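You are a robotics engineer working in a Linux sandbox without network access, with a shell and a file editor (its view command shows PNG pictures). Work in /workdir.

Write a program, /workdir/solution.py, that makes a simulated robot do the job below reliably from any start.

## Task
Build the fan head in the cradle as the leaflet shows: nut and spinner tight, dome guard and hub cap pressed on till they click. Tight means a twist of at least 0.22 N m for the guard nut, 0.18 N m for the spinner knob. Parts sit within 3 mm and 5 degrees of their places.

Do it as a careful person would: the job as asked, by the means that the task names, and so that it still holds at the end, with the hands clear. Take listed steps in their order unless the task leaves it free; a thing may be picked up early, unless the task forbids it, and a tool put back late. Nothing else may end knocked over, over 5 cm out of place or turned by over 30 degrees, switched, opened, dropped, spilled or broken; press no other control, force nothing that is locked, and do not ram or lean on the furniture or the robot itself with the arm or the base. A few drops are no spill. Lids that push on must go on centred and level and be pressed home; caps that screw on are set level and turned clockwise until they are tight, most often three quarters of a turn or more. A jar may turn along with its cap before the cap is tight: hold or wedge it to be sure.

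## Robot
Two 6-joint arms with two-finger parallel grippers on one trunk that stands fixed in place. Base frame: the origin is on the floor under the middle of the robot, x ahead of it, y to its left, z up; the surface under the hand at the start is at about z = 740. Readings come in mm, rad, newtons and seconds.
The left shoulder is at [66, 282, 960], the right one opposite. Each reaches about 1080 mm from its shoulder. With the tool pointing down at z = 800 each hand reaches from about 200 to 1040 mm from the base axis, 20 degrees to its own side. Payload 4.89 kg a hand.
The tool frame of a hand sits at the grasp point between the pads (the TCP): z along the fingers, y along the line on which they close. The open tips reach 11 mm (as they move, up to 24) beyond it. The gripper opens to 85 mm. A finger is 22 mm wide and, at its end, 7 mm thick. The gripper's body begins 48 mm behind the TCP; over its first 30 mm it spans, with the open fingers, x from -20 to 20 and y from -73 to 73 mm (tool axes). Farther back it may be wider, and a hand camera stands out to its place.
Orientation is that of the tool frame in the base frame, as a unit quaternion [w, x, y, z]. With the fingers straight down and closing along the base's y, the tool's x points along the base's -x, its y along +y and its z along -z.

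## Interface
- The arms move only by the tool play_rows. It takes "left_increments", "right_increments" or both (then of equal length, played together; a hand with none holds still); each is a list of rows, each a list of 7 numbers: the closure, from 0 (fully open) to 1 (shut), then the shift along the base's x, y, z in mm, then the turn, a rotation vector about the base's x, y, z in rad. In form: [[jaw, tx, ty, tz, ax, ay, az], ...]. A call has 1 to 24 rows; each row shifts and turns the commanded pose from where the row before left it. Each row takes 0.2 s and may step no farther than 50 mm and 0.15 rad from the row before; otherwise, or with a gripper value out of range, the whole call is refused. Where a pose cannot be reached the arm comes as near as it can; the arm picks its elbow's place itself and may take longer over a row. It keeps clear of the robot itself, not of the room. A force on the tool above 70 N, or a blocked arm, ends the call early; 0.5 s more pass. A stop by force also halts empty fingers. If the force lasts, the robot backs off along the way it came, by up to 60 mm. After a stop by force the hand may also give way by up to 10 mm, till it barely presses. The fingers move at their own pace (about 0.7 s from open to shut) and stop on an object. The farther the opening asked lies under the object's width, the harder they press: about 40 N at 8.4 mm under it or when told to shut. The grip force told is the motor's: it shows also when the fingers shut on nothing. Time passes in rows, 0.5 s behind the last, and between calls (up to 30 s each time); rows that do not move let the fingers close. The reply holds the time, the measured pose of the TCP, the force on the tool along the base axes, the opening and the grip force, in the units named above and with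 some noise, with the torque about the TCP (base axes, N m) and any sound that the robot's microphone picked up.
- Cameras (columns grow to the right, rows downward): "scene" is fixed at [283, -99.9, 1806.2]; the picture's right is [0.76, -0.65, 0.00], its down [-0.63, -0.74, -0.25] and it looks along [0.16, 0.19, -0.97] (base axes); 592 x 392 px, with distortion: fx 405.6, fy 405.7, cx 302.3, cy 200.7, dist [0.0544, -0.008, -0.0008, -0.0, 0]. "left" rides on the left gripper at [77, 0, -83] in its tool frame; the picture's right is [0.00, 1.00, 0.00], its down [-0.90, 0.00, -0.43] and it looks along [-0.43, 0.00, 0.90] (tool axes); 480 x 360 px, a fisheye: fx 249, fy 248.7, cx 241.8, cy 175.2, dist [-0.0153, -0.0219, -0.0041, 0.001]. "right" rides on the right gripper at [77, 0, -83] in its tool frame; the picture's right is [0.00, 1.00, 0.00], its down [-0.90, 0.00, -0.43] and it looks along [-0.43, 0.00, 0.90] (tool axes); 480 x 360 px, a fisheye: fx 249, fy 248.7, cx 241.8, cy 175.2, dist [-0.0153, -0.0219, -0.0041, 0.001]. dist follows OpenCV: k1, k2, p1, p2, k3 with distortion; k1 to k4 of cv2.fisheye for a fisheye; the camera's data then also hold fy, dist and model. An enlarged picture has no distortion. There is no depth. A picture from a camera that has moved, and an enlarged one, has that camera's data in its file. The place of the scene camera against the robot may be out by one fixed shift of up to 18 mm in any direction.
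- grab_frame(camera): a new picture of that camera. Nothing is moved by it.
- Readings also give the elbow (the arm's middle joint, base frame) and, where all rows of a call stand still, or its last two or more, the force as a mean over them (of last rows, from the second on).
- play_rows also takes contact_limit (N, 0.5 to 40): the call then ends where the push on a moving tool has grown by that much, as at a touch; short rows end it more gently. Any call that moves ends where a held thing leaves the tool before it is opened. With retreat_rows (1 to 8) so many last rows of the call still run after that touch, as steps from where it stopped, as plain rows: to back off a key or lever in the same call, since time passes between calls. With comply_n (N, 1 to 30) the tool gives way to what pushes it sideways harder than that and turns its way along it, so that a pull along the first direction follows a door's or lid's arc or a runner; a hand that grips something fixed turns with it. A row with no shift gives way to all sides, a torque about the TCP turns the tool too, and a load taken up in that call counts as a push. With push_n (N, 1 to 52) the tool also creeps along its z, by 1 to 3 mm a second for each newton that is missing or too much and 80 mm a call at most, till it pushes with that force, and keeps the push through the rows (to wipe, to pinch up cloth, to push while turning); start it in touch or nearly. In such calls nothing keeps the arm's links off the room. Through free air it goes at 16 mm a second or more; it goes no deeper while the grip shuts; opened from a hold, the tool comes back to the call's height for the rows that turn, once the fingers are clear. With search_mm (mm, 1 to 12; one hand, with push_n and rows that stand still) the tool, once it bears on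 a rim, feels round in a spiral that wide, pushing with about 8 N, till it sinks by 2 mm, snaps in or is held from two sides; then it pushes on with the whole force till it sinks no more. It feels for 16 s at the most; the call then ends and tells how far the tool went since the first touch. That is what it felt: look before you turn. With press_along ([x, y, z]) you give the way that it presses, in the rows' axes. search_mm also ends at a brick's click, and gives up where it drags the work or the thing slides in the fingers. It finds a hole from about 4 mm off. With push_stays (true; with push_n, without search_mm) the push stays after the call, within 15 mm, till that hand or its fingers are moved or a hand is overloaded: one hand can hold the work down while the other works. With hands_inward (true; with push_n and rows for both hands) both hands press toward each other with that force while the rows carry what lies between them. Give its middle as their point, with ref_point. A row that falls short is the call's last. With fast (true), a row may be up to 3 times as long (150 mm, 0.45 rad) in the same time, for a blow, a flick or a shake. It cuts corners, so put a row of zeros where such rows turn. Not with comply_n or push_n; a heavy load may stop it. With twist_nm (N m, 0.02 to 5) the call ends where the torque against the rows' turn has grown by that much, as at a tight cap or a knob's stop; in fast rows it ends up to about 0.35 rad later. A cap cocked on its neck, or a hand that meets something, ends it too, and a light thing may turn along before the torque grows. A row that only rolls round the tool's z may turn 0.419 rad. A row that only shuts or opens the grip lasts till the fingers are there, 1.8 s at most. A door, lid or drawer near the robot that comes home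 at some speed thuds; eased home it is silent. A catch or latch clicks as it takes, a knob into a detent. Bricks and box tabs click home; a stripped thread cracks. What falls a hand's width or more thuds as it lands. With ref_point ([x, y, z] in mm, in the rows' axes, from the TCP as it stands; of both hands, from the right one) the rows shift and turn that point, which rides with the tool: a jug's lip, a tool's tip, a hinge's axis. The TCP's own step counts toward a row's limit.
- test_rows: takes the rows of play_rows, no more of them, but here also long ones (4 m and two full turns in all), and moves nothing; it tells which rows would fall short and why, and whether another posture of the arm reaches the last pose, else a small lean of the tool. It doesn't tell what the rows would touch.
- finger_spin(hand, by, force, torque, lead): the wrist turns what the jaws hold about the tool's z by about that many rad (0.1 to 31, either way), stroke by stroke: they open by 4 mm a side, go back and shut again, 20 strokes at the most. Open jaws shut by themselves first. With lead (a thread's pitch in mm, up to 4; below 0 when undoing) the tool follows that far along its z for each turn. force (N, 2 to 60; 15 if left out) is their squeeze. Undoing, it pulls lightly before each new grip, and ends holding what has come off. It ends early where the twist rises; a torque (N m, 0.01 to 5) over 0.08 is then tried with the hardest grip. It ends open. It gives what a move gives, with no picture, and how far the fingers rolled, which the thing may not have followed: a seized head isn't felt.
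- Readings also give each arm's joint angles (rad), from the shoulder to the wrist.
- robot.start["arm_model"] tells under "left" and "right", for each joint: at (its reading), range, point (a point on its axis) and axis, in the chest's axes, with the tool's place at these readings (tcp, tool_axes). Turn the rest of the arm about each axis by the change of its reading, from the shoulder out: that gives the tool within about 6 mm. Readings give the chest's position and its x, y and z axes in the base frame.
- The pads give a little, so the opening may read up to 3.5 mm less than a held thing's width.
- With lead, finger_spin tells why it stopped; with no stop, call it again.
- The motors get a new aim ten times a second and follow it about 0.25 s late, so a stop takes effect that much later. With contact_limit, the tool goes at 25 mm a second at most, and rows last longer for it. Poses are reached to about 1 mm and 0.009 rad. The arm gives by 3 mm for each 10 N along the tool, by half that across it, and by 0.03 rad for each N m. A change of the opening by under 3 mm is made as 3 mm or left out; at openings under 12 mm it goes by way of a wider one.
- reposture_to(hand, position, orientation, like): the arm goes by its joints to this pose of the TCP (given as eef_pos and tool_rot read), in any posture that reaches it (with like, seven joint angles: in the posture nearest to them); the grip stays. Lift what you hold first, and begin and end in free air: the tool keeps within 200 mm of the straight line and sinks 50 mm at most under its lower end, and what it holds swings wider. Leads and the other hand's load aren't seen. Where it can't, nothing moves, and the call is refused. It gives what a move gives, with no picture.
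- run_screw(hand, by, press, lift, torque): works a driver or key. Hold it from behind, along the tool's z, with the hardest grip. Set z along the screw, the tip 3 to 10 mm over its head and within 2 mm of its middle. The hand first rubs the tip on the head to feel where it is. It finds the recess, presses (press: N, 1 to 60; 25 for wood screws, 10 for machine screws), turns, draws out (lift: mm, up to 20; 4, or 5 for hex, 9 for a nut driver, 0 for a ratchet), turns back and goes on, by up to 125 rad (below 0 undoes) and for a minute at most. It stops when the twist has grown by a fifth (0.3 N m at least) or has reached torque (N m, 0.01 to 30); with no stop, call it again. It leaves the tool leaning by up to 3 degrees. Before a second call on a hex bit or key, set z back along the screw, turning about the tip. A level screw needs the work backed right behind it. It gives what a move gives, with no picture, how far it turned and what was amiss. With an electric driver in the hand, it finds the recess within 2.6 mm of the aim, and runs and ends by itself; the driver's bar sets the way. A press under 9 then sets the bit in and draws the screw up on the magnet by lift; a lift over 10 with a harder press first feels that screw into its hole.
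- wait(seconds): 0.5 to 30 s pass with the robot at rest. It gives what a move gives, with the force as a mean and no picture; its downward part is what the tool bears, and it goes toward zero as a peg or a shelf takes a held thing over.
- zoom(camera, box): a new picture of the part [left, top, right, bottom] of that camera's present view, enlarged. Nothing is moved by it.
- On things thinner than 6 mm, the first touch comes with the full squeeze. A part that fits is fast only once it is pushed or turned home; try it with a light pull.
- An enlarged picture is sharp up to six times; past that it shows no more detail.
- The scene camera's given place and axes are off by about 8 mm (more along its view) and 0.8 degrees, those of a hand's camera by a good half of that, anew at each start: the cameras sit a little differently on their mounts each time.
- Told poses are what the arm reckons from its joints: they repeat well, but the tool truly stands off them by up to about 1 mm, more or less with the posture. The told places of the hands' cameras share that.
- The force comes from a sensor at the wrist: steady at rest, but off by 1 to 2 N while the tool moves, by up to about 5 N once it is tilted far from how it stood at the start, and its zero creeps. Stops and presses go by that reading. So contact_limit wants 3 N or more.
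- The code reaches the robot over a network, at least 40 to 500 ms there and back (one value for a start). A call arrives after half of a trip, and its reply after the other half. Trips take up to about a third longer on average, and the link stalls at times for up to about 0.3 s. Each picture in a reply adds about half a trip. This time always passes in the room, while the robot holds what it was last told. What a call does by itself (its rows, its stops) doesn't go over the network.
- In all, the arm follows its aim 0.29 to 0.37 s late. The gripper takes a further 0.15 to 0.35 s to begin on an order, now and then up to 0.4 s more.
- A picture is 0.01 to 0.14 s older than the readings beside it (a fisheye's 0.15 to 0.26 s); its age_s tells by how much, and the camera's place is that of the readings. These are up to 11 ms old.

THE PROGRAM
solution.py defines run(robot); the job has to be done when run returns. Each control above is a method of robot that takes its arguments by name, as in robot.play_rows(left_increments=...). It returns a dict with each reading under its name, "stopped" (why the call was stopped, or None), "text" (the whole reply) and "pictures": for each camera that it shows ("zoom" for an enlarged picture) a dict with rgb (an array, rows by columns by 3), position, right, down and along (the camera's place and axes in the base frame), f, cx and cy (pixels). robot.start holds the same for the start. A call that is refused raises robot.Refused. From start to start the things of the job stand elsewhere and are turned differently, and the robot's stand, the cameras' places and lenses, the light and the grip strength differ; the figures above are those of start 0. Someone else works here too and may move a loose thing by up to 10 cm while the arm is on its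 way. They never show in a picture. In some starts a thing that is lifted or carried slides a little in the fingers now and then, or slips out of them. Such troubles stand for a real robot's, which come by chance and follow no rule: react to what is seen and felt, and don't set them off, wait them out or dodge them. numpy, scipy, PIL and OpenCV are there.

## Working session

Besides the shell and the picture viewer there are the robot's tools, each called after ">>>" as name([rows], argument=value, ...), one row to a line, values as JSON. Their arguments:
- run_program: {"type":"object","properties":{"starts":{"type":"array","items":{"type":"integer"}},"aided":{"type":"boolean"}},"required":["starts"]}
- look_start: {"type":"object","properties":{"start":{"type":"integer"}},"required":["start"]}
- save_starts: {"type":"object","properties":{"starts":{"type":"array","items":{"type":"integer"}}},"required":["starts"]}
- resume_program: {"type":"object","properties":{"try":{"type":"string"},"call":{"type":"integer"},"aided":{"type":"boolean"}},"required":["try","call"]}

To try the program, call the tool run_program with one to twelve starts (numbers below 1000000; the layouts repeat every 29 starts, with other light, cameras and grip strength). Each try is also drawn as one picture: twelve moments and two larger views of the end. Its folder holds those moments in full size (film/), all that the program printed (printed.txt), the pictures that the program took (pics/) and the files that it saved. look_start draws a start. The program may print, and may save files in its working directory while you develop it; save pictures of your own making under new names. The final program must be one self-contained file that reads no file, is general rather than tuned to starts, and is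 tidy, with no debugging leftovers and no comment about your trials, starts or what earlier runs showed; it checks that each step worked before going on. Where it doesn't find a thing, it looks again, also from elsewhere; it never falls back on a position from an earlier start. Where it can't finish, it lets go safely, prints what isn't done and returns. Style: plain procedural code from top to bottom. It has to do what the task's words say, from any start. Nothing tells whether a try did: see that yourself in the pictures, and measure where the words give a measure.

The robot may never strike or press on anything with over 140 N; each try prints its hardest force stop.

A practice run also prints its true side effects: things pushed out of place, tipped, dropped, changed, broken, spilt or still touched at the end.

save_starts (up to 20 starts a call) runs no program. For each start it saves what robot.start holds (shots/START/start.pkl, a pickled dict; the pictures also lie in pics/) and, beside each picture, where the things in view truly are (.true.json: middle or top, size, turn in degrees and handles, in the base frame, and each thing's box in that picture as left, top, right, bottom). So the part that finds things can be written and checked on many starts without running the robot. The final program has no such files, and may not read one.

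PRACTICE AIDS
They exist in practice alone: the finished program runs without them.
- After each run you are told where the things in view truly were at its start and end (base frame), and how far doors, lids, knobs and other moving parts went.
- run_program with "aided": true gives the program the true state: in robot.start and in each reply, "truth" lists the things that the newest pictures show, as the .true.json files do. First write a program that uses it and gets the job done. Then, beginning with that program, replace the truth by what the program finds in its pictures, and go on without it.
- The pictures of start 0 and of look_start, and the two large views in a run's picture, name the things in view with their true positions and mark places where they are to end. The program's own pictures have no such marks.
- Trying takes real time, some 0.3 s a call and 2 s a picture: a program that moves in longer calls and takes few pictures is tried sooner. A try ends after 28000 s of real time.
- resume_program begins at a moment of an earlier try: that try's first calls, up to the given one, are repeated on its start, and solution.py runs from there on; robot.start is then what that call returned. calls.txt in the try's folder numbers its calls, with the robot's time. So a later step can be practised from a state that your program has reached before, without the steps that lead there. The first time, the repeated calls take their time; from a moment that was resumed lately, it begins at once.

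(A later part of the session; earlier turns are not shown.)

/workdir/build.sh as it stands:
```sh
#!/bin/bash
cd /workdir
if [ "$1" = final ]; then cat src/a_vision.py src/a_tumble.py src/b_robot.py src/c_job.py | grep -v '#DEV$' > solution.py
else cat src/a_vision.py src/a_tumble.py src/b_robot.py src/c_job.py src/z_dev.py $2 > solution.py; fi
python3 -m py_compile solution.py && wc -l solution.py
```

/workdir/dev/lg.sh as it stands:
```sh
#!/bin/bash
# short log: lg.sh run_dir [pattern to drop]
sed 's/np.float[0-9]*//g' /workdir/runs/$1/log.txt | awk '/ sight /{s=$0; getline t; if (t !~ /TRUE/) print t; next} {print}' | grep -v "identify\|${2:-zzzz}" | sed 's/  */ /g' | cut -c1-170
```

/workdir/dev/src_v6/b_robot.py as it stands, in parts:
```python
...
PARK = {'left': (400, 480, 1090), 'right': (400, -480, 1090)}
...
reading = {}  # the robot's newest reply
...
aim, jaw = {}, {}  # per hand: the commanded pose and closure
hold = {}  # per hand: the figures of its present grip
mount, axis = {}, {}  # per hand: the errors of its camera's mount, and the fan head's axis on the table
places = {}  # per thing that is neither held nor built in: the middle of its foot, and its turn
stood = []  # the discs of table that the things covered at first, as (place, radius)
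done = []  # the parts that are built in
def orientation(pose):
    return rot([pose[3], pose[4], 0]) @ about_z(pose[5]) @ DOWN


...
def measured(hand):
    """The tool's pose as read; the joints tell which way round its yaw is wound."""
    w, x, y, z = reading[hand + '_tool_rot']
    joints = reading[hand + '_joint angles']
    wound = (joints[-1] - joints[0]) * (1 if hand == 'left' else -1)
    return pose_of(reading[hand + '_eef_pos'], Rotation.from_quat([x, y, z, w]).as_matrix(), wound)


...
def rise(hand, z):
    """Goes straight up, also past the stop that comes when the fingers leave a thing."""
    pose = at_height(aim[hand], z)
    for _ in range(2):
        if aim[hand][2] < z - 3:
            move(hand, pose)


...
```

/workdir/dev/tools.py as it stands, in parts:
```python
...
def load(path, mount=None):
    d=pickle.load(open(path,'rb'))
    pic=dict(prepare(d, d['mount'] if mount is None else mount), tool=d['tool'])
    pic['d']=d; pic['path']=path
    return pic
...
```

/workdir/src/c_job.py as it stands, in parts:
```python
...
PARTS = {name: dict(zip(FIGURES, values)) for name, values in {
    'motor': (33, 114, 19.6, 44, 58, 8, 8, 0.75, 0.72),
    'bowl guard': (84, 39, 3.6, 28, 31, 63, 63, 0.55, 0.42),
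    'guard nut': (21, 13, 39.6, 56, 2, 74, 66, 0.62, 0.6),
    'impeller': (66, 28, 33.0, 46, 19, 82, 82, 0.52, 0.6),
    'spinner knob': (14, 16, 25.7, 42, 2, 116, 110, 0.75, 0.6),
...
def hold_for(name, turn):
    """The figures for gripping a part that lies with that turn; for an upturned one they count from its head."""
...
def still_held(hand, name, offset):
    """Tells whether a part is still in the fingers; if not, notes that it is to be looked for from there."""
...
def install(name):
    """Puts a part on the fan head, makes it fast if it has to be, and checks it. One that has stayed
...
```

>>> run_program(starts=[72,73,77,78,79,80,81,82], aided=true)

```text
start 72: the program ran to its end; ended at 1005 s after 336 calls; force stops 0; side effects: none; picture: runs/044_start72/film.png
truly, at the start (base frame, mm): fan motor middle [312.0, 225.0, 797.0], turned -26.0 degrees; bowl guard middle [533.0, 344.0, 759.0], turned 13.0 degrees; fan impeller middle [314.0, -109.0, 754.0], turned 138.0 degrees; guard nut middle [540.0, 164.0, 746.0], turned 94.0 degrees; spinner knob middle [391.0, 32.0, 748.0], turned 173.0 degrees; dome guard middle [572.0, -138.0, 769.0], turned -84.0 degrees; hub cap middle [311.0, -256.0, 746.0], turned -105.0 degrees; leaflet middle [800.0, 140.0, 873.0], turned -87.0 degrees
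truly, at the end (base frame, mm): fan motor middle [490.0, 70.0, 805.0], turned 1.0 degrees; bowl guard middle [490.0, 70.0, 822.0], turned 16.0 degrees; fan impeller middle [491.0, 70.0, 836.0], turned 142.0 degrees; guard nut middle [490.0, 70.0, 812.0], turned 26.0 degrees; spinner knob middle [490.0, 70.0, 858.0], turned -170.0 degrees; dome guard middle [490.0, 70.0, 862.0], turned -84.0 degrees; hub cap middle [490.0, 70.0, 890.0], turned -105.0 degrees; red plug middle [375.0, 559.0, 747.0], turned -90.0 degrees; green plug middle [430.0, 571.0, 747.0], turned -90.0 degrees; yellow plug middle [320.0, 559.0, 747.0], turned -90.0 degrees; blue plug middle [485.0, 571.0, 747.0], turned -90.0 degrees; leaflet middle [800.0, 140.0, 873.0], turned -87.0 degrees
The fan head is built: nut and spinner are tight, dome guard and hub cap have clicked.

start 73: the program ran to its end; ended at 966 s after 398 calls; force stops 0; side effects: none; picture: runs/044_start73/film.png
truly, at the start (base frame, mm): fan motor middle [277.0, 218.0, 797.0], turned 167.0 degrees; bowl guard middle [482.0, 282.0, 759.0], turned 107.0 degrees; fan impeller middle [306.0, -22.0, 754.0], turned -4.0 degrees; guard nut middle [269.0, 384.0, 746.0], turned -137.0 degrees; spinner knob middle [529.0, 105.0, 748.0], turned 73.0 degrees; dome guard middle [510.0, -63.0, 769.0], turned -87.0 degrees; hub cap middle [295.0, -147.0, 746.0], turned -105.0 degrees; leaflet middle [730.0, 204.0, 873.0], turned -85.0 degrees; blue plug middle [435.0, 621.0, 747.0], turned -90.0 degrees; green plug middle [380.0, 621.0, 747.0], turned -90.0 degrees; red plug middle [325.0, 609.0, 747.0], turned -90.0 degrees; yellow plug middle [270.0, 609.0, 747.0], turned -90.0 degrees
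truly, at the end (base frame, mm): fan motor middle [440.0, 120.0, 805.0], turned -179.0 degrees; bowl guard middle [440.0, 120.0, 822.0], turned -7.0 degrees; fan impeller middle [440.0, 120.0, 836.0], turned -5.0 degrees; guard nut middle [440.0, 120.0, 812.0], turned -155.0 degrees; spinner knob middle [440.0, 120.0, 858.0], turned 46.0 degrees; dome guard middle [440.0, 120.0, 862.0], turned -87.0 degrees; hub cap middle [440.0, 120.0, 890.0], turned -105.0 degrees; green plug middle [380.0, 621.0, 747.0], turned -90.0 degrees; blue plug middle [435.0, 621.0, 747.0], turned -90.0 degrees; red plug middle [325.0, 609.0, 747.0], turned -90.0 degrees; yellow plug middle [270.0, 609.0, 747.0], turned -90.0 degrees; leaflet middle [730.0, 204.0, 873.0], turned -85.0 degrees
The fan head is built: nut and spinner are tight, dome guard and hub cap have clicked.

start 77: the program ran to its end; ended at 839 s after 254 calls; force stops 0; side effects: none; picture: runs/044_start77/film.png
truly, at the start (base frame, mm): fan motor middle [612.0, 40.0, 797.0], turned 94.0 degrees; bowl guard middle [502.0, 192.0, 759.0], turned -92.0 degrees; fan impeller middle [379.0, -113.0, 754.0], turned 108.0 degrees; guard nut middle [359.0, 356.0, 746.0], turned 17.0 degrees; spinner knob middle [367.0, 301.0, 748.0], turned -80.0 degrees; dome guard middle [601.0, -166.0, 769.0], turned 96.0 degrees; hub cap middle [360.0, 27.0, 746.0], turned -164.0 degrees; blue plug middle [535.0, 521.0, 747.0], turned -90.0 degrees; green plug middle [480.0, 521.0, 747.0], turned -90.0 degrees; red plug middle [425.0, 509.0, 747.0], turned -90.0 degrees; leaflet middle [841.0, 113.0, 873.0], turned -100.0 degrees; yellow plug middle [370.0, 509.0, 747.0], turned -90.0 degrees
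truly, at the end (base frame, mm): fan motor middle [540.0, 20.0, 805.0], turned 92.0 degrees; bowl guard middle [540.0, 20.0, 822.0], turned -90.0 degrees; fan impeller middle [540.0, 20.0, 836.0], turned 110.0 degrees; guard nut middle [540.0, 20.0, 812.0], turned 47.0 degrees; spinner knob middle [540.0, 20.0, 858.0], turned -103.0 degrees; dome guard middle [540.0, 20.0, 862.0], turned 96.0 degrees; hub cap middle [540.0, 20.0, 890.0], turned -164.0 degrees; leaflet middle [841.0, 113.0, 873.0], turned -100.0 degrees
The fan head is built: nut and spinner are tight, dome guard and hub cap have clicked.

start 78: the program ran to its end; ended at 893 s after 277 calls; force stops 0; side effects: none; picture: runs/044_start78/film.png
truly, at the start (base frame, mm): fan motor middle [408.0, 216.0, 797.0], turned -6.0 degrees; bowl guard middle [609.0, 301.0, 759.0], turned -2.0 degrees; fan impeller middle [414.0, 58.0, 754.0], turned -156.0 degrees; guard nut middle [406.0, 378.0, 746.0], turned 78.0 degrees; spinner knob middle [599.0, 8.0, 748.0], turned 122.0 degrees; dome guard middle [562.0, -135.0, 769.0], turned -93.0 degrees; hub cap middle [385.0, -187.0, 746.0], turned 128.0 degrees; blue plug middle [535.0, 571.0, 747.0], turned -90.0 degrees; green plug middle [480.0, 571.0, 747.0], turned -90.0 degrees; red plug middle [425.0, 559.0, 747.0], turned -90.0 degrees; yellow plug middle [370.0, 559.0, 747.0], turned -90.0 degrees; leaflet middle [868.0, 109.0, 873.0], turned -93.0 degrees
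truly, at the end (base frame, mm): fan motor middle [540.0, 70.0, 805.0], turned 2.0 degrees; bowl guard middle [540.0, 70.0, 822.0], turned -48.0 degrees; fan impeller middle [540.0, 70.0, 836.0], turned -157.0 degrees; guard nut middle [540.0, 70.0, 812.0], turned 59.0 degrees; spinner knob middle [540.0, 70.0, 858.0], turned 140.0 degrees; dome guard middle [540.0, 70.0, 862.0], turned -93.0 degrees; hub cap middle [540.0, 70.0, 890.0], turned 128.0 degrees; red plug middle [425.0, 559.0, 747.0], turned -90.0 degrees; yellow plug middle [370.0, 559.0, 747.0], turned -90.0 degrees; green plug middle [480.0, 571.0, 747.0], turned -90.0 degrees; blue plug middle [535.0, 571.0, 747.0], turned -90.0 degrees; leaflet middle [868.0, 109.0, 873.0], turned -93.0 degrees
The fan head is built: nut and spinner are tight, dome guard and hub cap have clicked.

start 79: the program ran to its end; ended at 825 s after 278 calls; force stops 0; side effects: none; picture: runs/044_start79/film.png
truly, at the start (base frame, mm): fan motor middle [580.0, 51.0, 797.0], turned 62.0 degrees; bowl guard middle [539.0, 353.0, 759.0], turned -3.0 degrees; fan impeller middle [355.0, 146.0, 754.0], turned 72.0 degrees; guard nut middle [323.0, 290.0, 746.0], turned 16.0 degrees; spinner knob middle [538.0, 185.0, 748.0], turned -76.0 degrees; dome guard middle [523.0, -99.0, 769.0], turned -94.0 degrees; hub cap middle [355.0, -209.0, 746.0], turned 78.0 degrees; leaflet middle [814.0, 74.0, 873.0], turned -89.0 degrees; blue plug middle [485.0, 571.0, 747.0], turned -90.0 degrees; green plug middle [430.0, 571.0, 747.0], turned -90.0 degrees; red plug middle [375.0, 559.0, 747.0], turned -90.0 degrees; yellow plug middle [320.0, 559.0, 747.0], turned -90.0 degrees
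truly, at the end (base frame, mm): fan motor middle [490.0, 70.0, 805.0], turned 91.0 degrees; bowl guard middle [490.0, 70.0, 822.0], turned 0.0 degrees; fan impeller middle [490.0, 70.0, 836.0], turned 71.0 degrees; guard nut middle [490.0, 70.0, 812.0], turned -5.0 degrees; spinner knob middle [490.0, 70.0, 858.0], turned -137.0 degrees; dome guard middle [490.0, 70.0, 862.0], turned -104.0 degrees; hub cap middle [490.0, 70.0, 890.0], turned 76.0 degrees; red plug middle [375.0, 559.0, 747.0], turned -90.0 degrees; green plug middle [430.0, 571.0, 747.0], turned -90.0 degrees; yellow plug middle [320.0, 559.0, 747.0], turned -90.0 degrees; blue plug middle [485.0, 571.0, 747.0], turned -90.0 degrees; leaflet middle [814.0, 74.0, 873.0], turned -89.0 degrees
The fan head is built: nut and spinner are tight, dome guard and hub cap have clicked.

start 80: the program ran to its end; ended at 856 s after 252 calls; force stops 0; side effects: none; picture: runs/044_start80/film.png
truly, at the start (base frame, mm): fan motor middle [579.0, 153.0, 797.0], turned 179.0 degrees; bowl guard middle [515.0, 284.0, 759.0], turned 2.0 degrees; fan impeller middle [425.0, 60.0, 754.0], turned -43.0 degrees; guard nut middle [389.0, 257.0, 746.0], turned 6.0 degrees; spinner knob middle [417.0, -278.0, 748.0], turned 168.0 degrees; dome guard middle [615.0, -155.0, 769.0], turned -96.0 degrees; hub cap middle [431.0, -216.0, 746.0], turned -10.0 degrees; leaflet middle [836.0, 35.0, 873.0], turned -86.0 degrees
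truly, at the end (base frame, mm): fan motor middle [540.0, 20.0, 805.0], turned -179.0 degrees; bowl guard middle [540.0, 20.0, 822.0], turned 3.0 degrees; fan impeller middle [541.0, 20.0, 836.0], turned -34.0 degrees; guard nut middle [540.0, 20.0, 812.0], turned -11.0 degrees; spinner knob middle [540.0, 20.0, 858.0], turned 122.0 degrees; dome guard middle [540.0, 20.0, 862.0], turned -97.0 degrees; hub cap middle [540.0, 20.0, 890.0], turned -9.0 degrees; red plug middle [425.0, 509.0, 747.0], turned -90.0 degrees; yellow plug middle [370.0, 509.0, 747.0], turned -90.0 degrees; green plug middle [480.0, 521.0, 747.0], turned -90.0 degrees; blue plug middle [535.0, 521.0, 747.0], turned -90.0 degrees; leaflet middle [836.0, 35.0, 873.0], turned -86.0 degrees
The fan head is built: nut and spinner are tight, dome guard and hub cap have clicked.

start 81: the program ran to its end; ended at 862 s after 361 calls; force stops 0; side effects: none; picture: runs/044_start81/film.png
truly, at the start (base frame, mm): fan motor middle [351.0, 209.0, 797.0], turned 1.0 degrees; bowl guard middle [562.0, 411.0, 759.0], turned -84.0 degrees; fan impeller middle [281.0, 43.0, 754.0], turned -172.0 degrees; guard nut middle [252.0, 440.0, 746.0], turned -106.0 degrees; spinner knob middle [568.0, 151.0, 748.0], turned -130.0 degrees; dome guard middle [463.0, -32.0, 769.0], turned 88.0 degrees; hub cap middle [285.0, -158.0, 746.0], turned 23.0 degrees; leaflet middle [739.0, 6.0, 873.0], turned -94.0 degrees; blue plug middle [435.0, 621.0, 747.0], turned -90.0 degrees; green plug middle [380.0, 621.0, 747.0], turned -90.0 degrees
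truly, at the end (base frame, mm): fan motor middle [440.0, 120.0, 805.0], turned 2.0 degrees; bowl guard middle [440.0, 120.0, 822.0], turned -77.0 degrees; fan impeller middle [440.0, 120.0, 836.0], turned -173.0 degrees; guard nut middle [440.0, 120.0, 812.0], turned -123.0 degrees; spinner knob middle [440.0, 120.0, 858.0], turned -134.0 degrees; dome guard middle [440.0, 120.0, 862.0], turned 127.0 degrees; hub cap middle [440.0, 120.0, 890.0], turned 23.0 degrees; green plug middle [380.0, 621.0, 747.0], turned -90.0 degrees; blue plug middle [435.0, 621.0, 747.0], turned -90.0 degrees; red plug middle [325.0, 609.0, 747.0], turned -90.0 degrees; yellow plug middle [270.0, 609.0, 747.0], turned -90.0 degrees; leaflet middle [739.0, 6.0, 873.0], turned -94.0 degrees
The fan head is built: nut and spinner are tight, dome guard and hub cap have clicked.

start 82: the program ran to its end; ended at 825 s after 259 calls; force stops 0; side effects: none; picture: runs/044_start82/film.png
truly, at the start (base frame, mm): fan motor middle [756.0, 100.0, 797.0], turned 31.0 degrees; bowl guard middle [955.0, 224.0, 759.0], turned -127.0 degrees; fan impeller middle [543.0, 52.0, 754.0], turned 37.0 degrees; guard nut middle [840.0, 319.0, 746.0], turned 10.0 degrees; spinner knob middle [675.0, -104.0, 748.0], turned -138.0 degrees; dome guard middle [574.0, -169.0, 769.0], turned -134.0 degrees; hub cap middle [375.0, -23.0, 746.0], turned -3.0 degrees; leaflet middle [906.0, -153.0, 873.0], turned -142.0 degrees; yellow plug middle [905.0, 523.0, 747.0], turned -135.0 degrees; red plug middle [944.0, 484.0, 747.0], turned -135.0 degrees
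truly, at the end (base frame, mm): fan motor middle [679.0, 56.0, 805.0], turned 46.0 degrees; bowl guard middle [679.0, 57.0, 822.0], turned -84.0 degrees; fan impeller middle [679.0, 56.0, 836.0], turned 36.0 degrees; guard nut middle [679.0, 56.0, 812.0], turned -7.0 degrees; spinner knob middle [679.0, 56.0, 858.0], turned 158.0 degrees; dome guard middle [679.0, 57.0, 862.0], turned -134.0 degrees; hub cap middle [679.0, 57.0, 890.0], turned -3.0 degrees; leaflet middle [906.0, -153.0, 873.0], turned -142.0 degrees
The fan head is built: nut and spinner are tight, dome guard and hub cap have clicked.
```

```bash
cd /workdir; cat dev/ev.sh; dev/ev.sh 044 | cut -c1-200; dev/lg.sh 044_start72 | tail -32 | cut -c1-170
```

```text
#!/bin/bash
# events of a batch
for d in /workdir/runs/$1_*; do echo "== $(basename $d) $(sed 's/np.float[0-9]*//g' $d/log.txt | grep "SLIPPED\|MISSED\|STOPPED\|force on\|blocked" | sed 's/  */ /g; s/^\[ *\([0-9]*\)[^]]*\]/\1/; s/ \[.*//' | tr '\n' ';' | cut -c1-260) seats $(grep -c ' seat [a-z ]* \[.*foot' $d/log.txt)"; done
== 044_start72 565 SLIPPED impeller; seats 7
== 044_start73 205 MISSED bowl guard False; seats 7
== 044_start77  seats 7
== 044_start78  seats 7
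== 044_start79  seats 7
== 044_start80  seats 7
== 044_start81  seats 7
== 044_start82  seats 7
 TRUE ([491.0, 70.0], [882.0, 898.0], 'tilt', 0, 'yaw', -146.0)
[ 699.5] seat spinner knob [0. 0. 0.] foot 115.7 of 116 at [ -0.34 0.53 115.71] F [-1.0, 1.6, 0.2]
[ 758.3] MOVED spinner knob [490. 70. 864. 0.] -> [490. 70. 861. 0.] [853.0, 870.0]
[ 758.3] spin fingers rolled: 15.708; strokes: 6 [490. 69.7 876.4 0.01 0.01 -3.13]
[ 821.4] spin fingers rolled: 15.708; strokes: 6 [489.7 70.1 876.6 -0.01 -0.01 -3.13]
[ 867.8] spin fingers rolled: 6.737; strokes: 5; stopped: the twist at the wrist rose to the torque asked for [490.5 70.2 878.4 -0.01 -0.01 -0.48]
[ 873.2] inspect spinner knob [-0.29 0.25 0.2 ] [-0.01 0.3 ] 1.0
 TRUE ([490.0, 70.0], [850.0, 866.0], 'tilt', 0, 'yaw', -170.0)
[ 885.1] grasp dome guard [ 572.29 -137.96 803.96 0. -0. 0. ] room 56.77
[ 907.6] HELD dome guard [ -0.4 -0.37 34.8 0. -84. ] tool [ 571.6 -138.7 949.8 0. -0. 0. ] w 43.7
[ 910.1] shares 0.74 0.74 [-0.02 -0.74 -0.2 ] [-0.02 -0.75 -0.22]
[ 910.1] in hand dome guard was [ 0.32 0.02 63.8 ] now [ 0.29 -0.72 63.6 ] tilt [-0.23 -0.11] yaw -0.0 at [489.71 69.3 886.4 ]
 TRUE ([490.0, 70.0], [886.0, 944.0], 'tilt', 0, 'yaw', -84.0)
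[ 920.7] seat dome guard [0. 0. 0.] foot 94.5 of 94 at [ 0.25 -0.33 94.5 ] F [-0.5, -0.3, 0.8]
[ 933.0] press 20 None [490.3 70. 908.9 0. -0. 0. ] [-1.0, -1.7, 19.4]
[ 935.5] ! play_rows ['heard: snap']
[ 935.5] press 32 snap [490.2 70. 907.9 -0. -0. 0. ] [-5.0, -4.1, 32.2]
[ 936.7] ! play_rows ['stopped in row 3 (right hand): the held thing left the tool; the commanded pose is now the measured one']
[ 941.7] inspect dome guard [-0.54 -0.29 0.32] [-0.13 -0.04] 0.89
 TRUE ([490.0, 70.0], [833.0, 891.0], 'tilt', 0, 'yaw', -84.0)
[ 948.9] grasp hub cap [ 311.42 -256.18 764.92 0. -0. 0. ] room 16.47
[ 973.2] HELD hub cap [ -0.7 -0.64 19.2 0. -104. ] tool [ 311.3 -256.4 936.2 0. -0. 0. ] w 35.6
[ 976.6] HELD hub cap [ 0.5 -0.04 21.5 1. -105. ] tool [489.5 69. 935.5 0. -0. 0. ] w 35.6
[ 976.6] shares 0.85 0.85 [ 1.01 -1.3 1.94] [ 0.06 -1.32 3.38]
[ 976.6] in hand hub cap was [-0.16 0.51 24.9 ] now [ 0.86 -0.78 26.84] tilt [ 0.69 -0.05] yaw 0.0 at [488.64 68.27 908.65]
 TRUE ([489.0, 69.0], [908.0, 921.0], 'tilt', 1, 'yaw', -105.0)
[ 982.3] seat hub cap [0. 0. 0.] foot 145.9 of 145 at [ -0.55 -0.62 145.85] F [0.0, 0.4, 1.1]
[ 995.1] ! play_rows ['heard: snap']
[ 995.1] press 20 snap [490. 70.2 920.2 0. -0. -0. ] [-2.9, -2.1, 19.4]
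[1002.0] inspect hub cap [ 0.24 -0.19 -0.64] [ 0.95 -0.24] 0.92
 TRUE ([490.0, 70.0], [884.0, 896.0], 'tilt', 0, 'yaw', -105.0)
[1004.6] END ['motor', 'bowl guard', 'guard nut', 'impeller', 'spinner knob', 'dome guard', 'hub cap'] 15.57
```

```bash
cd /workdir && ls runs/042_start72/*.pkl | sed -n '1,200p' | grep -n "in_hand_dome\|sight_dome" ; python3 - <<'EOF'
import pickle,glob,numpy as np
fs=sorted(glob.glob('runs/042_start72/p*.pkl'))
ps=[pickle.load(open(f,'rb')) for f in fs]
ps=[p for p in ps if p['t']<953]
mount={};axis={}
for p in ps:
    mount[p['hand']]=p['mount']; 
    if p['axis'] is not None: axis[p['hand']]=p['axis']
last=ps[-1]
first=[p for p in ps if len(p['places'])==8][0]
src=f'''

from numpy import array
_pick, _seat, _first = pick, seat, [1, 1]
def pick(name):
    if len(_first) == 2:
        _first.pop()
        hold['right'] = hold_for(name, np.eye(3))
        return 'right', array([0.88, -0.49, 64.64]), orientation(measured('right')).T
    return _pick(name)
def seat(hand, name, gripped):
    if _first:
        _first.pop()
        return 'rests' if still_held(hand, name, gripped[0]) else 'slipped'
    return _seat(hand, name, gripped)
def _run(the_robot):
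    global robot
    robot = the_robot
    reading.update(robot.start)
    robot.start['pictures'] = dict(robot.start.get('pictures') or {{}})
    for hand in PARK:
        aim[hand], jaw[hand] = measured(hand), 0.0
        robot.start['pictures'][hand] = robot.grab_frame(camera=hand)['pictures'][hand]
    jaw['right'] = 1.0
    mount.update({mount!r})
    axis.update({axis!r})
    places.update({last['places']!r})
    stood.extend([(v[0], PARTS.get(k, dict(radius=41))['radius']) for k, v in {first['places']!r}.items()])
    done.extend({last['done']!r})
    install('dome guard')
    install('hub cap')
    rise('right', 1090)
'''
open('dev/x_resume2.py','w').write(src)
EOF
./build.sh dev dev/x_resume2.py
```

```text
65:runs/042_start72/p065_sight_dome.pkl
66:runs/042_start72/p066_sight_dome.pkl
67:runs/042_start72/p067_in_hand_dome.pkl
1520 solution.py
```

>>> resume_program(try="042_start72", call=307, aided=true)

```text
start 72: the program ran to its end; ended at 1046 s after 49 calls; force stops 0; side effects: none; picture: runs/045_start72/film.png
truly, at the start (base frame, mm): fan motor middle [312.0, 225.0, 797.0], turned -26.0 degrees; bowl guard middle [533.0, 344.0, 759.0], turned 13.0 degrees; fan impeller middle [314.0, -109.0, 754.0], turned 138.0 degrees; guard nut middle [540.0, 164.0, 746.0], turned 94.0 degrees; spinner knob middle [391.0, 32.0, 748.0], turned 173.0 degrees; dome guard middle [572.0, -138.0, 769.0], turned -84.0 degrees; hub cap middle [311.0, -256.0, 746.0], turned -105.0 degrees; leaflet middle [800.0, 140.0, 873.0], turned -87.0 degrees
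truly, at the end (base frame, mm): fan motor middle [490.0, 70.0, 805.0], turned 1.0 degrees; bowl guard middle [490.0, 70.0, 822.0], turned -94.0 degrees; fan impeller middle [491.0, 70.0, 836.0], turned 138.0 degrees; guard nut middle [490.0, 70.0, 812.0], turned 26.0 degrees; spinner knob middle [490.0, 70.0, 858.0], turned -173.0 degrees; dome guard middle [490.0, 70.0, 862.0], turned -79.0 degrees; hub cap middle [490.0, 70.0, 890.0], turned -105.0 degrees; red plug middle [375.0, 559.0, 747.0], turned -90.0 degrees; green plug middle [430.0, 571.0, 747.0], turned -90.0 degrees; yellow plug middle [320.0, 559.0, 747.0], turned -90.0 degrees; blue plug middle [485.0, 571.0, 747.0], turned -90.0 degrees; leaflet middle [800.0, 140.0, 873.0], turned -87.0 degrees
```

```bash
cd /workdir && dev/lg.sh 045_start72 | cut -c1-170; grep -rh "heard" runs/04[2-5]*/log.txt | sed 's/.*heard/heard/' | sort | uniq -c | sort -rn | head
```

```text
[ 952.9] SLIPPED dome guard [489.92 69.65 848.76]
[ 962.6] inspect dome guard [-0.66 -0.36 1.39] [-0.02 0.01] 0.91
 TRUE ([490.0, 70.0], [834.0, 892.0], 'tilt', 0, 'yaw', -79.0)
[ 974.4] press 20 None [490.4 70.5 908.9 0. -0. 0. ] [-2.5, -1.7, 21.2]
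[ 976.9] ! play_rows ['heard: snap']
[ 976.9] press 32 snap [490.2 70.2 907.8 0. -0. 0. ] [-3.4, -1.1, 32.0]
[ 983.5] inspect dome guard [-0.49 0.01 0.36] [0.01 0.04] 0.9
 TRUE ([490.0, 70.0], [833.0, 891.0], 'tilt', 0, 'yaw', -79.0)
[ 990.5] grasp hub cap [ 311.21 -256.1 764.92 0. -0. 0. ] room 16.47
[1014.4] HELD hub cap [ 0.1 0.3 19.1 0. -104.89] tool [ 311.1 -256.3 936.1 0. -0. -0. ] w 35.6
[1017.8] shares 0.87 0.91 [-0.11 -0.88 0.81] [-1.04 -0.77 2.09]
[1017.8] in hand hub cap was [ 0.02 0.29 25.2 ] now [-0.08 -0.59 26.01] tilt [ 0.47 -0.05] yaw 0.0 at [490.28 68.21 909.89]
 TRUE ([490.0, 69.0], [911.0, 923.0], 'tilt', 0, 'yaw', -105.0)
[1023.5] seat hub cap [0. 0. 0.] foot 144.4 of 145 at [ 0.12 -0.16 144.39] F [-1.0, -0.2, 0.6]
[1036.4] ! play_rows ['heard: snap']
[1036.4] press 20 snap [490.1 69.7 920.2 0. -0. -0. ] [-4.1, -2.1, 21.7]
[1042.9] inspect hub cap [ 0.32 0.34 -0.45] [0.68 0.02] 0.93
 TRUE ([490.0, 70.0], [884.0, 896.0], 'tilt', 0, 'yaw', -105.0)
[1045.6] END ['motor', 'bowl guard', 'guard nut', 'impeller', 'spinner knob', 'dome guard', 'hub cap'] 1.09
     39 heard: snap']
```

```bash
cd /workdir && ./build.sh && rm -rf dev/src_v7 && cp -r src dev/src_v7
```

```text
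1466 solution.py
```

>>> run_program(starts=[83,84,85,86,87,88,89,90,91,92,93,94], aided=true)

```text
start 83: the program ran to its end; ended at 984 s after 372 calls; force stops 0; side effects: none; picture: runs/046_start83/film.png
truly, at the start (base frame, mm): fan motor middle [321.0, 270.0, 797.0], turned 125.0 degrees; bowl guard middle [503.0, 294.0, 759.0], turned 100.0 degrees; fan impeller middle [272.0, -142.0, 754.0], turned -67.0 degrees; guard nut middle [326.0, 105.0, 746.0], turned 4.0 degrees; spinner knob middle [501.0, 30.0, 748.0], turned 180.0 degrees; dome guard middle [506.0, -161.0, 769.0], turned -31.0 degrees; hub cap middle [301.0, -276.0, 746.0], turned 125.0 degrees; leaflet middle [742.0, -2.0, 873.0], turned -88.0 degrees
truly, at the end (base frame, mm): fan motor middle [440.0, 20.0, 805.0], turned 92.0 degrees; bowl guard middle [440.0, 20.0, 822.0], turned 99.0 degrees; fan impeller middle [440.0, 20.0, 836.0], turned -69.0 degrees; guard nut middle [440.0, 20.0, 812.0], turned 14.0 degrees; spinner knob middle [440.0, 20.0, 858.0], turned 151.0 degrees; dome guard middle [440.0, 20.0, 862.0], turned -31.0 degrees; hub cap middle [440.0, 20.0, 890.0], turned 125.0 degrees; green plug middle [380.0, 521.0, 747.0], turned -90.0 degrees; blue plug middle [435.0, 521.0, 747.0], turned -90.0 degrees; red plug middle [325.0, 509.0, 747.0], turned -90.0 degrees; yellow plug middle [270.0, 509.0, 747.0], turned -90.0 degrees; leaflet middle [742.0, -2.0, 873.0], turned -88.0 degrees
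The fan head is built: nut and spinner are tight, dome guard and hub cap have clicked.

start 84: the program ran to its end; ended at 911 s after 300 calls; force stops 0; side effects: none; picture: runs/046_start84/film.png
truly, at the start (base frame, mm): fan motor middle [381.0, 165.0, 797.0], turned 141.0 degrees; bowl guard middle [541.0, 132.0, 759.0], turned -11.0 degrees; fan impeller middle [321.0, -191.0, 754.0], turned 94.0 degrees; guard nut middle [324.0, 65.0, 746.0], turned 48.0 degrees; spinner knob middle [447.0, -110.0, 748.0], turned 65.0 degrees; dome guard middle [534.0, -254.0, 769.0], turned -106.0 degrees; hub cap middle [556.0, -15.0, 746.0], turned -17.0 degrees; leaflet middle [768.0, -25.0, 873.0], turned -90.0 degrees; blue plug middle [485.0, 471.0, 747.0], turned -90.0 degrees; green plug middle [430.0, 471.0, 747.0], turned -90.0 degrees; red plug middle [375.0, 459.0, 747.0], turned -90.0 degrees
truly, at the end (base frame, mm): fan motor middle [490.0, -30.0, 805.0], turned -178.0 degrees; bowl guard middle [490.0, -30.0, 822.0], turned -7.0 degrees; fan impeller middle [491.0, -30.0, 836.0], turned 93.0 degrees; guard nut middle [490.0, -30.0, 812.0], turned 29.0 degrees; spinner knob middle [490.0, -30.0, 858.0], turned 82.0 degrees; dome guard middle [490.0, -30.0, 862.0], turned -106.0 degrees; hub cap middle [490.0, -30.0, 890.0], turned -68.0 degrees; green plug middle [430.0, 471.0, 747.0], turned -90.0 degrees; red plug middle [375.0, 459.0, 747.0], turned -90.0 degrees; yellow plug middle [320.0, 459.0, 747.0], turned -90.0 degrees; blue plug middle [485.0, 471.0, 747.0], turned -90.0 degrees; leaflet middle [768.0, -25.0, 873.0], turned -90.0 degrees
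The fan head is built: nut and spinner are tight, dome guard and hub cap have clicked.

start 85: the program ran to its end; ended at 1049 s after 313 calls; force stops 0; side effects: none; picture: runs/046_start85/film.png
truly, at the start (base frame, mm): fan motor middle [548.0, 81.0, 797.0], turned -13.0 degrees; bowl guard middle [514.0, 288.0, 759.0], turned -81.0 degrees; fan impeller middle [287.0, -26.0, 754.0], turned -65.0 degrees; guard nut middle [259.0, 126.0, 746.0], turned -68.0 degrees; spinner knob middle [430.0, 89.0, 748.0], turned 155.0 degrees; dome guard middle [492.0, -192.0, 769.0], turned -95.0 degrees; hub cap middle [338.0, -192.0, 746.0], turned 171.0 degrees; leaflet middle [741.0, 4.0, 873.0], turned -93.0 degrees; blue plug middle [435.0, 521.0, 747.0], turned -90.0 degrees; green plug middle [380.0, 521.0, 747.0], turned -90.0 degrees; red plug middle [325.0, 509.0, 747.0], turned -90.0 degrees
truly, at the end (base frame, mm): fan motor middle [440.0, 20.0, 805.0], turned 2.0 degrees; bowl guard middle [440.0, 20.0, 822.0], turned -80.0 degrees; fan impeller middle [440.0, 20.0, 836.0], turned -66.0 degrees; guard nut middle [440.0, 20.0, 812.0], turned -89.0 degrees; spinner knob middle [440.0, 20.0, 858.0], turned -130.0 degrees; dome guard middle [440.0, 20.0, 862.0], turned -95.0 degrees; hub cap middle [440.0, 20.0, 890.0], turned 169.0 degrees; green plug middle [380.0, 521.0, 747.0], turned -90.0 degrees; blue plug middle [435.0, 521.0, 747.0], turned -90.0 degrees; red plug middle [325.0, 509.0, 747.0], turned -90.0 degrees; yellow plug middle [270.0, 509.0, 747.0], turned -90.0 degrees; leaflet middle [741.0, 4.0, 873.0], turned -93.0 degrees
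The fan head is built: nut and spinner are tight, dome guard and hub cap have clicked.

start 86: the program ran to its end; ended at 985 s after 372 calls; force stops 0; side effects: none; picture: runs/046_start86/film.png
truly, at the start (base frame, mm): fan motor middle [275.0, 75.0, 797.0], turned -110.0 degrees; bowl guard middle [508.0, 182.0, 759.0], turned 21.0 degrees; fan impeller middle [264.0, -162.0, 754.0], turned -98.0 degrees; guard nut middle [297.0, 257.0, 746.0], turned -6.0 degrees; spinner knob middle [321.0, -40.0, 748.0], turned -140.0 degrees; dome guard middle [490.0, -183.0, 769.0], turned -82.0 degrees; hub cap middle [302.0, -330.0, 746.0], turned 73.0 degrees; leaflet middle [755.0, -61.0, 873.0], turned -86.0 degrees
truly, at the end (base frame, mm): fan motor middle [441.0, -29.0, 805.0], turned -90.0 degrees; bowl guard middle [440.0, -30.0, 822.0], turned 23.0 degrees; fan impeller middle [441.0, -29.0, 836.0], turned -100.0 degrees; guard nut middle [441.0, -29.0, 812.0], turned -19.0 degrees; spinner knob middle [441.0, -29.0, 858.0], turned -176.0 degrees; dome guard middle [440.0, -30.0, 862.0], turned -52.0 degrees; hub cap middle [440.0, -30.0, 890.0], turned 63.0 degrees; green plug middle [380.0, 471.0, 747.0], turned -90.0 degrees; blue plug middle [435.0, 471.0, 747.0], turned -90.0 degrees; red plug middle [325.0, 459.0, 747.0], turned -90.0 degrees; yellow plug middle [270.0, 459.0, 747.0], turned -90.0 degrees; leaflet middle [755.0, -61.0, 873.0], turned -86.0 degrees
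The fan head is built: nut and spinner are tight, dome guard and hub cap have clicked.

start 87: the program ran to its end; ended at 844 s after 275 calls; force stops 0; side effects: none; picture: runs/046_start87/film.png
truly, at the start (base frame, mm): fan motor middle [297.0, 148.0, 797.0], turned 149.0 degrees; bowl guard middle [477.0, 260.0, 759.0], turned -166.0 degrees; fan impeller middle [311.0, -207.0, 754.0], turned -37.0 degrees; guard nut middle [308.0, 288.0, 746.0], turned -143.0 degrees; spinner knob middle [509.0, 89.0, 748.0], turned 122.0 degrees; dome guard middle [551.0, -219.0, 769.0], turned -57.0 degrees; hub cap middle [365.0, 62.0, 746.0], turned 141.0 degrees; leaflet middle [808.0, 19.0, 873.0], turned -91.0 degrees; blue plug middle [485.0, 471.0, 747.0], turned -90.0 degrees
truly, at the end (base frame, mm): fan motor middle [490.0, -30.0, 805.0], turned -178.0 degrees; bowl guard middle [490.0, -30.0, 822.0], turned -165.0 degrees; fan impeller middle [490.0, -30.0, 836.0], turned -38.0 degrees; guard nut middle [490.0, -30.0, 812.0], turned -160.0 degrees; spinner knob middle [490.0, -30.0, 858.0], turned 85.0 degrees; dome guard middle [490.0, -30.0, 862.0], turned -56.0 degrees; hub cap middle [490.0, -30.0, 890.0], turned 141.0 degrees; leaflet middle [808.0, 19.0, 873.0], turned -91.0 degrees
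The fan head is built: nut and spinner are tight, dome guard and hub cap have clicked.

start 88: the program ran to its end; ended at 915 s after 298 calls; force stops 0; side effects: none; picture: runs/046_start88/film.png
truly, at the start (base frame, mm): fan motor middle [627.0, -21.0, 797.0], turned -133.0 degrees; bowl guard middle [475.0, 206.0, 759.0], turned -89.0 degrees; fan impeller middle [367.0, -209.0, 754.0], turned 134.0 degrees; guard nut middle [439.0, -73.0, 746.0], turned 105.0 degrees; spinner knob middle [425.0, 83.0, 748.0], turned 99.0 degrees; dome guard middle [610.0, -271.0, 769.0], turned -93.0 degrees; hub cap middle [520.0, -105.0, 746.0], turned 70.0 degrees; leaflet middle [858.0, -57.0, 873.0], turned -85.0 degrees; blue plug middle [535.0, 471.0, 747.0], turned -90.0 degrees; green plug middle [480.0, 471.0, 747.0], turned -90.0 degrees; red plug middle [425.0, 459.0, 747.0], turned -90.0 degrees
truly, at the end (base frame, mm): fan motor middle [540.0, -30.0, 805.0], turned -88.0 degrees; bowl guard middle [540.0, -29.0, 822.0], turned -84.0 degrees; fan impeller middle [540.0, -30.0, 836.0], turned 134.0 degrees; guard nut middle [540.0, -30.0, 812.0], turned 138.0 degrees; spinner knob middle [540.0, -30.0, 858.0], turned 74.0 degrees; dome guard middle [540.0, -29.0, 862.0], turned -93.0 degrees; hub cap middle [540.0, -29.0, 890.0], turned -9.0 degrees; red plug middle [425.0, 459.0, 747.0], turned -90.0 degrees; yellow plug middle [370.0, 459.0, 747.0], turned -90.0 degrees; green plug middle [480.0, 471.0, 747.0], turned -90.0 degrees; blue plug middle [535.0, 471.0, 747.0], turned -90.0 degrees; leaflet middle [858.0, -57.0, 873.0], turned -85.0 degrees
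The fan head is built: nut and spinner are tight, dome guard and hub cap have clicked.

start 89: the program ran to its end; ended at 891 s after 270 calls; force stops 0; side effects: none; picture: runs/046_start89/film.png
truly, at the start (base frame, mm): fan motor middle [391.0, 339.0, 797.0], turned 44.0 degrees; bowl guard middle [609.0, 319.0, 759.0], turned -82.0 degrees; fan impeller middle [386.0, -53.0, 754.0], turned 83.0 degrees; guard nut middle [405.0, 221.0, 746.0], turned -173.0 degrees; spinner knob middle [455.0, 118.0, 748.0], turned -75.0 degrees; dome guard middle [575.0, -108.0, 769.0], turned -78.0 degrees; hub cap middle [430.0, -166.0, 746.0], turned -168.0 degrees; blue plug middle [535.0, 571.0, 747.0], turned -90.0 degrees; green plug middle [480.0, 571.0, 747.0], turned -90.0 degrees; red plug middle [425.0, 559.0, 747.0], turned -90.0 degrees; yellow plug middle [370.0, 559.0, 747.0], turned -90.0 degrees
truly, at the end (base frame, mm): fan motor middle [540.0, 70.0, 805.0], turned 1.0 degrees; bowl guard middle [540.0, 70.0, 822.0], turned -81.0 degrees; fan impeller middle [541.0, 70.0, 836.0], turned 83.0 degrees; guard nut middle [540.0, 70.0, 812.0], turned 169.0 degrees; spinner knob middle [540.0, 70.0, 858.0], turned -97.0 degrees; dome guard middle [540.0, 70.0, 862.0], turned -77.0 degrees; hub cap middle [540.0, 70.0, 890.0], turned -167.0 degrees; red plug middle [425.0, 559.0, 747.0], turned -90.0 degrees; yellow plug middle [370.0, 559.0, 747.0], turned -90.0 degrees; green plug middle [480.0, 571.0, 747.0], turned -90.0 degrees; blue plug middle [535.0, 571.0, 747.0], turned -90.0 degrees; leaflet middle [865.0, 29.0, 873.0], turned -88.0 degrees
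The fan head is built: nut and spinner are tight, dome guard and hub cap have clicked.

start 90: the program ran to its end; ended at 921 s after 273 calls; force stops 0; side effects: none; picture: runs/046_start90/film.png
truly, at the start (base frame, mm): fan motor middle [467.0, 108.0, 797.0], turned 109.0 degrees; bowl guard middle [611.0, 277.0, 759.0], turned 89.0 degrees; fan impeller middle [428.0, -46.0, 754.0], turned -18.0 degrees; guard nut middle [401.0, 193.0, 746.0], turned -169.0 degrees; spinner knob middle [418.0, 435.0, 748.0], turned -54.0 degrees; dome guard middle [654.0, -65.0, 769.0], turned -53.0 degrees; hub cap middle [681.0, 106.0, 746.0], turned 83.0 degrees; leaflet middle [907.0, 68.0, 873.0], turned -87.0 degrees; red plug middle [475.0, 609.0, 747.0], turned -90.0 degrees; green plug middle [530.0, 621.0, 747.0], turned -90.0 degrees; yellow plug middle [420.0, 609.0, 747.0], turned -90.0 degrees; blue plug middle [585.0, 621.0, 747.0], turned -90.0 degrees
truly, at the end (base frame, mm): fan motor middle [590.0, 120.0, 805.0], turned 91.0 degrees; bowl guard middle [590.0, 120.0, 822.0], turned 80.0 degrees; fan impeller middle [590.0, 121.0, 836.0], turned -17.0 degrees; guard nut middle [590.0, 120.0, 812.0], turned 173.0 degrees; spinner knob middle [590.0, 120.0, 858.0], turned -79.0 degrees; dome guard middle [590.0, 120.0, 862.0], turned -54.0 degrees; hub cap middle [590.0, 120.0, 890.0], turned 82.0 degrees; leaflet middle [907.0, 68.0, 873.0], turned -87.0 degrees
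The fan head is built: nut and spinner are tight, dome guard and hub cap have clicked.

start 91: the program ran to its end; ended at 877 s after 300 calls; force stops 0; side effects: none; picture: runs/046_start91/film.png
truly, at the start (base frame, mm): fan motor middle [269.0, 282.0, 797.0], turned -101.0 degrees; bowl guard middle [467.0, 223.0, 759.0], turned -17.0 degrees; fan impeller middle [287.0, 6.0, 754.0], turned -81.0 degrees; guard nut middle [356.0, 397.0, 746.0], turned 43.0 degrees; spinner knob middle [547.0, 76.0, 748.0], turned 139.0 degrees; dome guard middle [531.0, -133.0, 769.0], turned -90.0 degrees; hub cap middle [411.0, -3.0, 746.0], turned -18.0 degrees; leaflet middle [770.0, 77.0, 873.0], turned -91.0 degrees; blue plug middle [435.0, 571.0, 747.0], turned -90.0 degrees; green plug middle [380.0, 571.0, 747.0], turned -90.0 degrees; red plug middle [325.0, 559.0, 747.0], turned -90.0 degrees; wiring chart middle [771.0, 800.0, 908.0], turned -90.0 degrees
truly, at the end (base frame, mm): fan motor middle [440.0, 70.0, 805.0], turned -89.0 degrees; bowl guard middle [440.0, 70.0, 822.0], turned -23.0 degrees; fan impeller middle [440.0, 70.0, 836.0], turned -76.0 degrees; guard nut middle [440.0, 70.0, 812.0], turned 25.0 degrees; spinner knob middle [440.0, 70.0, 858.0], turned 119.0 degrees; dome guard middle [440.0, 70.0, 862.0], turned -90.0 degrees; hub cap middle [440.0, 70.0, 890.0], turned -148.0 degrees; green plug middle [380.0, 571.0, 747.0], turned -90.0 degrees; blue plug middle [435.0, 571.0, 747.0], turned -90.0 degrees; red plug middle [325.0, 559.0, 747.0], turned -90.0 degrees; yellow plug middle [270.0, 559.0, 747.0], turned -90.0 degrees; leaflet middle [770.0, 77.0, 873.0], turned -91.0 degrees
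The fan head is built: nut and spinner are tight, dome guard and hub cap have clicked.

start 92: the program ran to its end; ended at 910 s after 328 calls; force stops 0; side effects: none; picture: runs/046_start92/film.png
truly, at the start (base frame, mm): fan motor middle [333.0, 160.0, 797.0], turned 147.0 degrees; bowl guard middle [374.0, 429.0, 759.0], turned -155.0 degrees; fan impeller middle [291.0, 38.0, 754.0], turned -88.0 degrees; guard nut middle [438.0, 265.0, 746.0], turned 55.0 degrees; spinner knob middle [548.0, 197.0, 748.0], turned -157.0 degrees; dome guard middle [462.0, -75.0, 769.0], turned -91.0 degrees; hub cap middle [283.0, -126.0, 746.0], turned 141.0 degrees; leaflet middle [710.0, 265.0, 873.0], turned -91.0 degrees; blue plug middle [435.0, 671.0, 747.0], turned -90.0 degrees; green plug middle [380.0, 671.0, 747.0], turned -90.0 degrees
truly, at the end (base frame, mm): fan motor middle [440.0, 170.0, 805.0], turned -179.0 degrees; bowl guard middle [440.0, 170.0, 822.0], turned -173.0 degrees; fan impeller middle [440.0, 170.0, 836.0], turned -88.0 degrees; guard nut middle [440.0, 170.0, 812.0], turned 86.0 degrees; spinner knob middle [440.0, 170.0, 858.0], turned -151.0 degrees; dome guard middle [440.0, 170.0, 862.0], turned -91.0 degrees; hub cap middle [440.0, 170.0, 890.0], turned 141.0 degrees; leaflet middle [710.0, 265.0, 873.0], turned -91.0 degrees; green plug middle [380.0, 671.0, 747.0], turned -90.0 degrees; red plug middle [325.0, 659.0, 747.0], turned -90.0 degrees; blue plug middle [435.0, 671.0, 747.0], turned -90.0 degrees; yellow plug middle [270.0, 659.0, 747.0], turned -90.0 degrees
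The fan head is built: nut and spinner are tight, dome guard and hub cap have clicked.

start 93: the program ran to its end; ended at 862 s after 289 calls; force stops 0; side effects: none; picture: runs/046_start93/film.png
truly, at the start (base frame, mm): fan motor middle [348.0, 146.0, 797.0], turned -180.0 degrees; bowl guard middle [521.0, 136.0, 759.0], turned 147.0 degrees; fan impeller middle [346.0, -122.0, 754.0], turned -165.0 degrees; guard nut middle [327.0, 62.0, 746.0], turned 134.0 degrees; spinner knob middle [449.0, 329.0, 748.0], turned 134.0 degrees; dome guard middle [562.0, -202.0, 769.0], turned -84.0 degrees; hub cap middle [390.0, -289.0, 746.0], turned -160.0 degrees; leaflet middle [795.0, -115.0, 873.0], turned -91.0 degrees; blue plug middle [535.0, 471.0, 747.0], turned -90.0 degrees; green plug middle [480.0, 471.0, 747.0], turned -90.0 degrees; red plug middle [425.0, 459.0, 747.0], turned -90.0 degrees
truly, at the end (base frame, mm): fan motor middle [540.0, -30.0, 805.0], turned 179.0 degrees; bowl guard middle [541.0, -30.0, 822.0], turned 156.0 degrees; fan impeller middle [540.0, -30.0, 836.0], turned -174.0 degrees; guard nut middle [540.0, -30.0, 812.0], turned 51.0 degrees; spinner knob middle [540.0, -30.0, 858.0], turned 134.0 degrees; dome guard middle [541.0, -30.0, 862.0], turned -84.0 degrees; hub cap middle [541.0, -30.0, 890.0], turned -160.0 degrees; red plug middle [425.0, 459.0, 747.0], turned -90.0 degrees; yellow plug middle [370.0, 459.0, 747.0], turned -90.0 degrees; green plug middle [480.0, 471.0, 747.0], turned -90.0 degrees; blue plug middle [535.0, 471.0, 747.0], turned -90.0 degrees; leaflet middle [795.0, -115.0, 873.0], turned -91.0 degrees
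The fan head is built: nut and spinner are tight, dome guard and hub cap have clicked.

start 94: the program ran to its end; ended at 811 s after 276 calls; force stops 0; side effects: none; picture: runs/046_start94/film.png
truly, at the start (base frame, mm): fan motor middle [330.0, 198.0, 797.0], turned 23.0 degrees; bowl guard middle [367.0, 347.0, 759.0], turned 104.0 degrees; fan impeller middle [288.0, -83.0, 754.0], turned 132.0 degrees; guard nut middle [276.0, 111.0, 746.0], turned -89.0 degrees; spinner knob middle [511.0, 91.0, 748.0], turned -47.0 degrees; dome guard middle [482.0, -191.0, 769.0], turned -89.0 degrees; hub cap middle [307.0, -241.0, 746.0], turned 88.0 degrees; leaflet middle [715.0, -47.0, 873.0], turned -92.0 degrees; blue plug middle [435.0, 521.0, 747.0], turned -90.0 degrees; green plug middle [380.0, 521.0, 747.0], turned -90.0 degrees; red plug middle [325.0, 509.0, 747.0], turned -90.0 degrees
truly, at the end (base frame, mm): fan motor middle [440.0, 20.0, 805.0], turned 0.0 degrees; bowl guard middle [440.0, 20.0, 822.0], turned 104.0 degrees; fan impeller middle [441.0, 21.0, 836.0], turned 130.0 degrees; guard nut middle [440.0, 20.0, 812.0], turned -108.0 degrees; spinner knob middle [440.0, 20.0, 858.0], turned -75.0 degrees; dome guard middle [440.0, 20.0, 862.0], turned -89.0 degrees; hub cap middle [440.0, 20.0, 890.0], turned 88.0 degrees; green plug middle [380.0, 521.0, 747.0], turned -90.0 degrees; blue plug middle [435.0, 521.0, 747.0], turned -90.0 degrees; red plug middle [325.0, 509.0, 747.0], turned -90.0 degrees; yellow plug middle [270.0, 509.0, 747.0], turned -90.0 degrees; leaflet middle [715.0, -47.0, 873.0], turned -92.0 degrees
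The fan head is built: nut and spinner are tight, dome guard and hub cap have clicked.
```

```bash
cd /workdir; dev/ev.sh 046 | cut -c1-200; cat dev/margins.py | head -40
```

```text
== 046_start83 201 SLIPPED motor;574 MISSED impeller False; seats 7
== 046_start84  seats 7
== 046_start85 260 MISSED bowl guard False; seats 7
== 046_start86 885 MISSED hub cap False; seats 7
== 046_start87  seats 7
== 046_start88  seats 7
== 046_start89  seats 7
== 046_start90  seats 7
== 046_start91  seats 7
== 046_start92 235 SLIPPED bowl guard; seats 7
== 046_start93 210 MISSED guard nut False; seats 7
== 046_start94  seats 7
import re,glob,sys,numpy as np
np.set_printoptions(precision=2,suppress=True,linewidth=200)
ins={};sig={};idn={};seat={};cal=[]
for d in sorted(sum((glob.glob(f'/workdir/runs/{p}') for p in sys.argv[1].split(',')),[])):
    try: L=open(d+'/log.txt').read()
    except: continue
    L=re.sub(r'np\.float\d*','',L)
    for m in re.finditer(r'inspect ([a-z ]+) \[(.*?)\] \[(.*?)\] ([\d.]+)',L):
        o=np.array(m[2].split(),float);t=np.array(m[3].split(),float)
        ins.setdefault(m[1],[]).append((float(m[4]),np.hypot(*o[:2]),abs(o[2]),np.hypot(*t),d[-11:]))
    for m in re.finditer(r'sight ([a-z ]+) \[(.*?)\] \S+ \[(.*?)\]\n +TRUE \(\[(.*?)\], \[(.*?),.*?tilt\', (\d+)',L):
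        p=np.array(m[2].split(),float);s=max(map(float,m[3].split(',')));t=np.array(m[4].split(','),float)
        ok=np.linalg.norm(p[:2]-t)<3 and int(m[6])<4
        sig.setdefault(m[1],[]).append((s,ok,np.linalg.norm(p[:2]-t),int(m[6]),d[-11:]))
    for m in re.finditer(r'identify ([a-z ]+) \(\(?([\d.]+)\)?,.*\[\(?([\d.]*)\)?\]',L):
        idn.setdefault(m[1],[]).append((float(m[2]),float(m[3] or 0),d[-11:]))
    for m in re.finditer(r'seat ([a-z ]+) [\(\[].*?foot ([\d.]+) of (\d+)',L):
        seat.setdefault(m[1],[]).append(float(m[2])-int(m[3]))
    cal+=[float(x) for x in re.findall(r'calibrated \w+ \[.*?\] \S+ ([\d.]+)',L)]
print('calib',len(cal),np.sort(cal)[:5])
for k,v in ins.items():
    a=np.array([x[:4] for x in v]);print('inspect',k,len(a),'share',np.sort(a[:,0])[:3],'off',np.sort(a[:,1])[-3:],'z',np.sort(a[:,2])[-3:],'tilt',np.sort(a[:,3])[-3:])
for k,v in sig.items():
    print('sight',k,len(v),'true min',np.sort([x[0] for x in v if x[1]])[:4],'false max',[(x[0],round(x[2]),x[3]) for x in sorted([x for x in v if not x[1]])[-4:]])
for k,v in idn.items():
    print('ident',k,len(v),'best min',np.sort([x[0] for x in v])[:4],'2nd max',np.sort([x[1] for x in v])[-3:], 'gap',np.sort([x[0]-x[1] for x in v])[:3])
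for k,v in seat.items():
    v=np.sort(v);print('seat',k,len(v),v[:3],np.median(v).round(1),v[v<5][-4:],'caught',(v>=2.5).sum())
```

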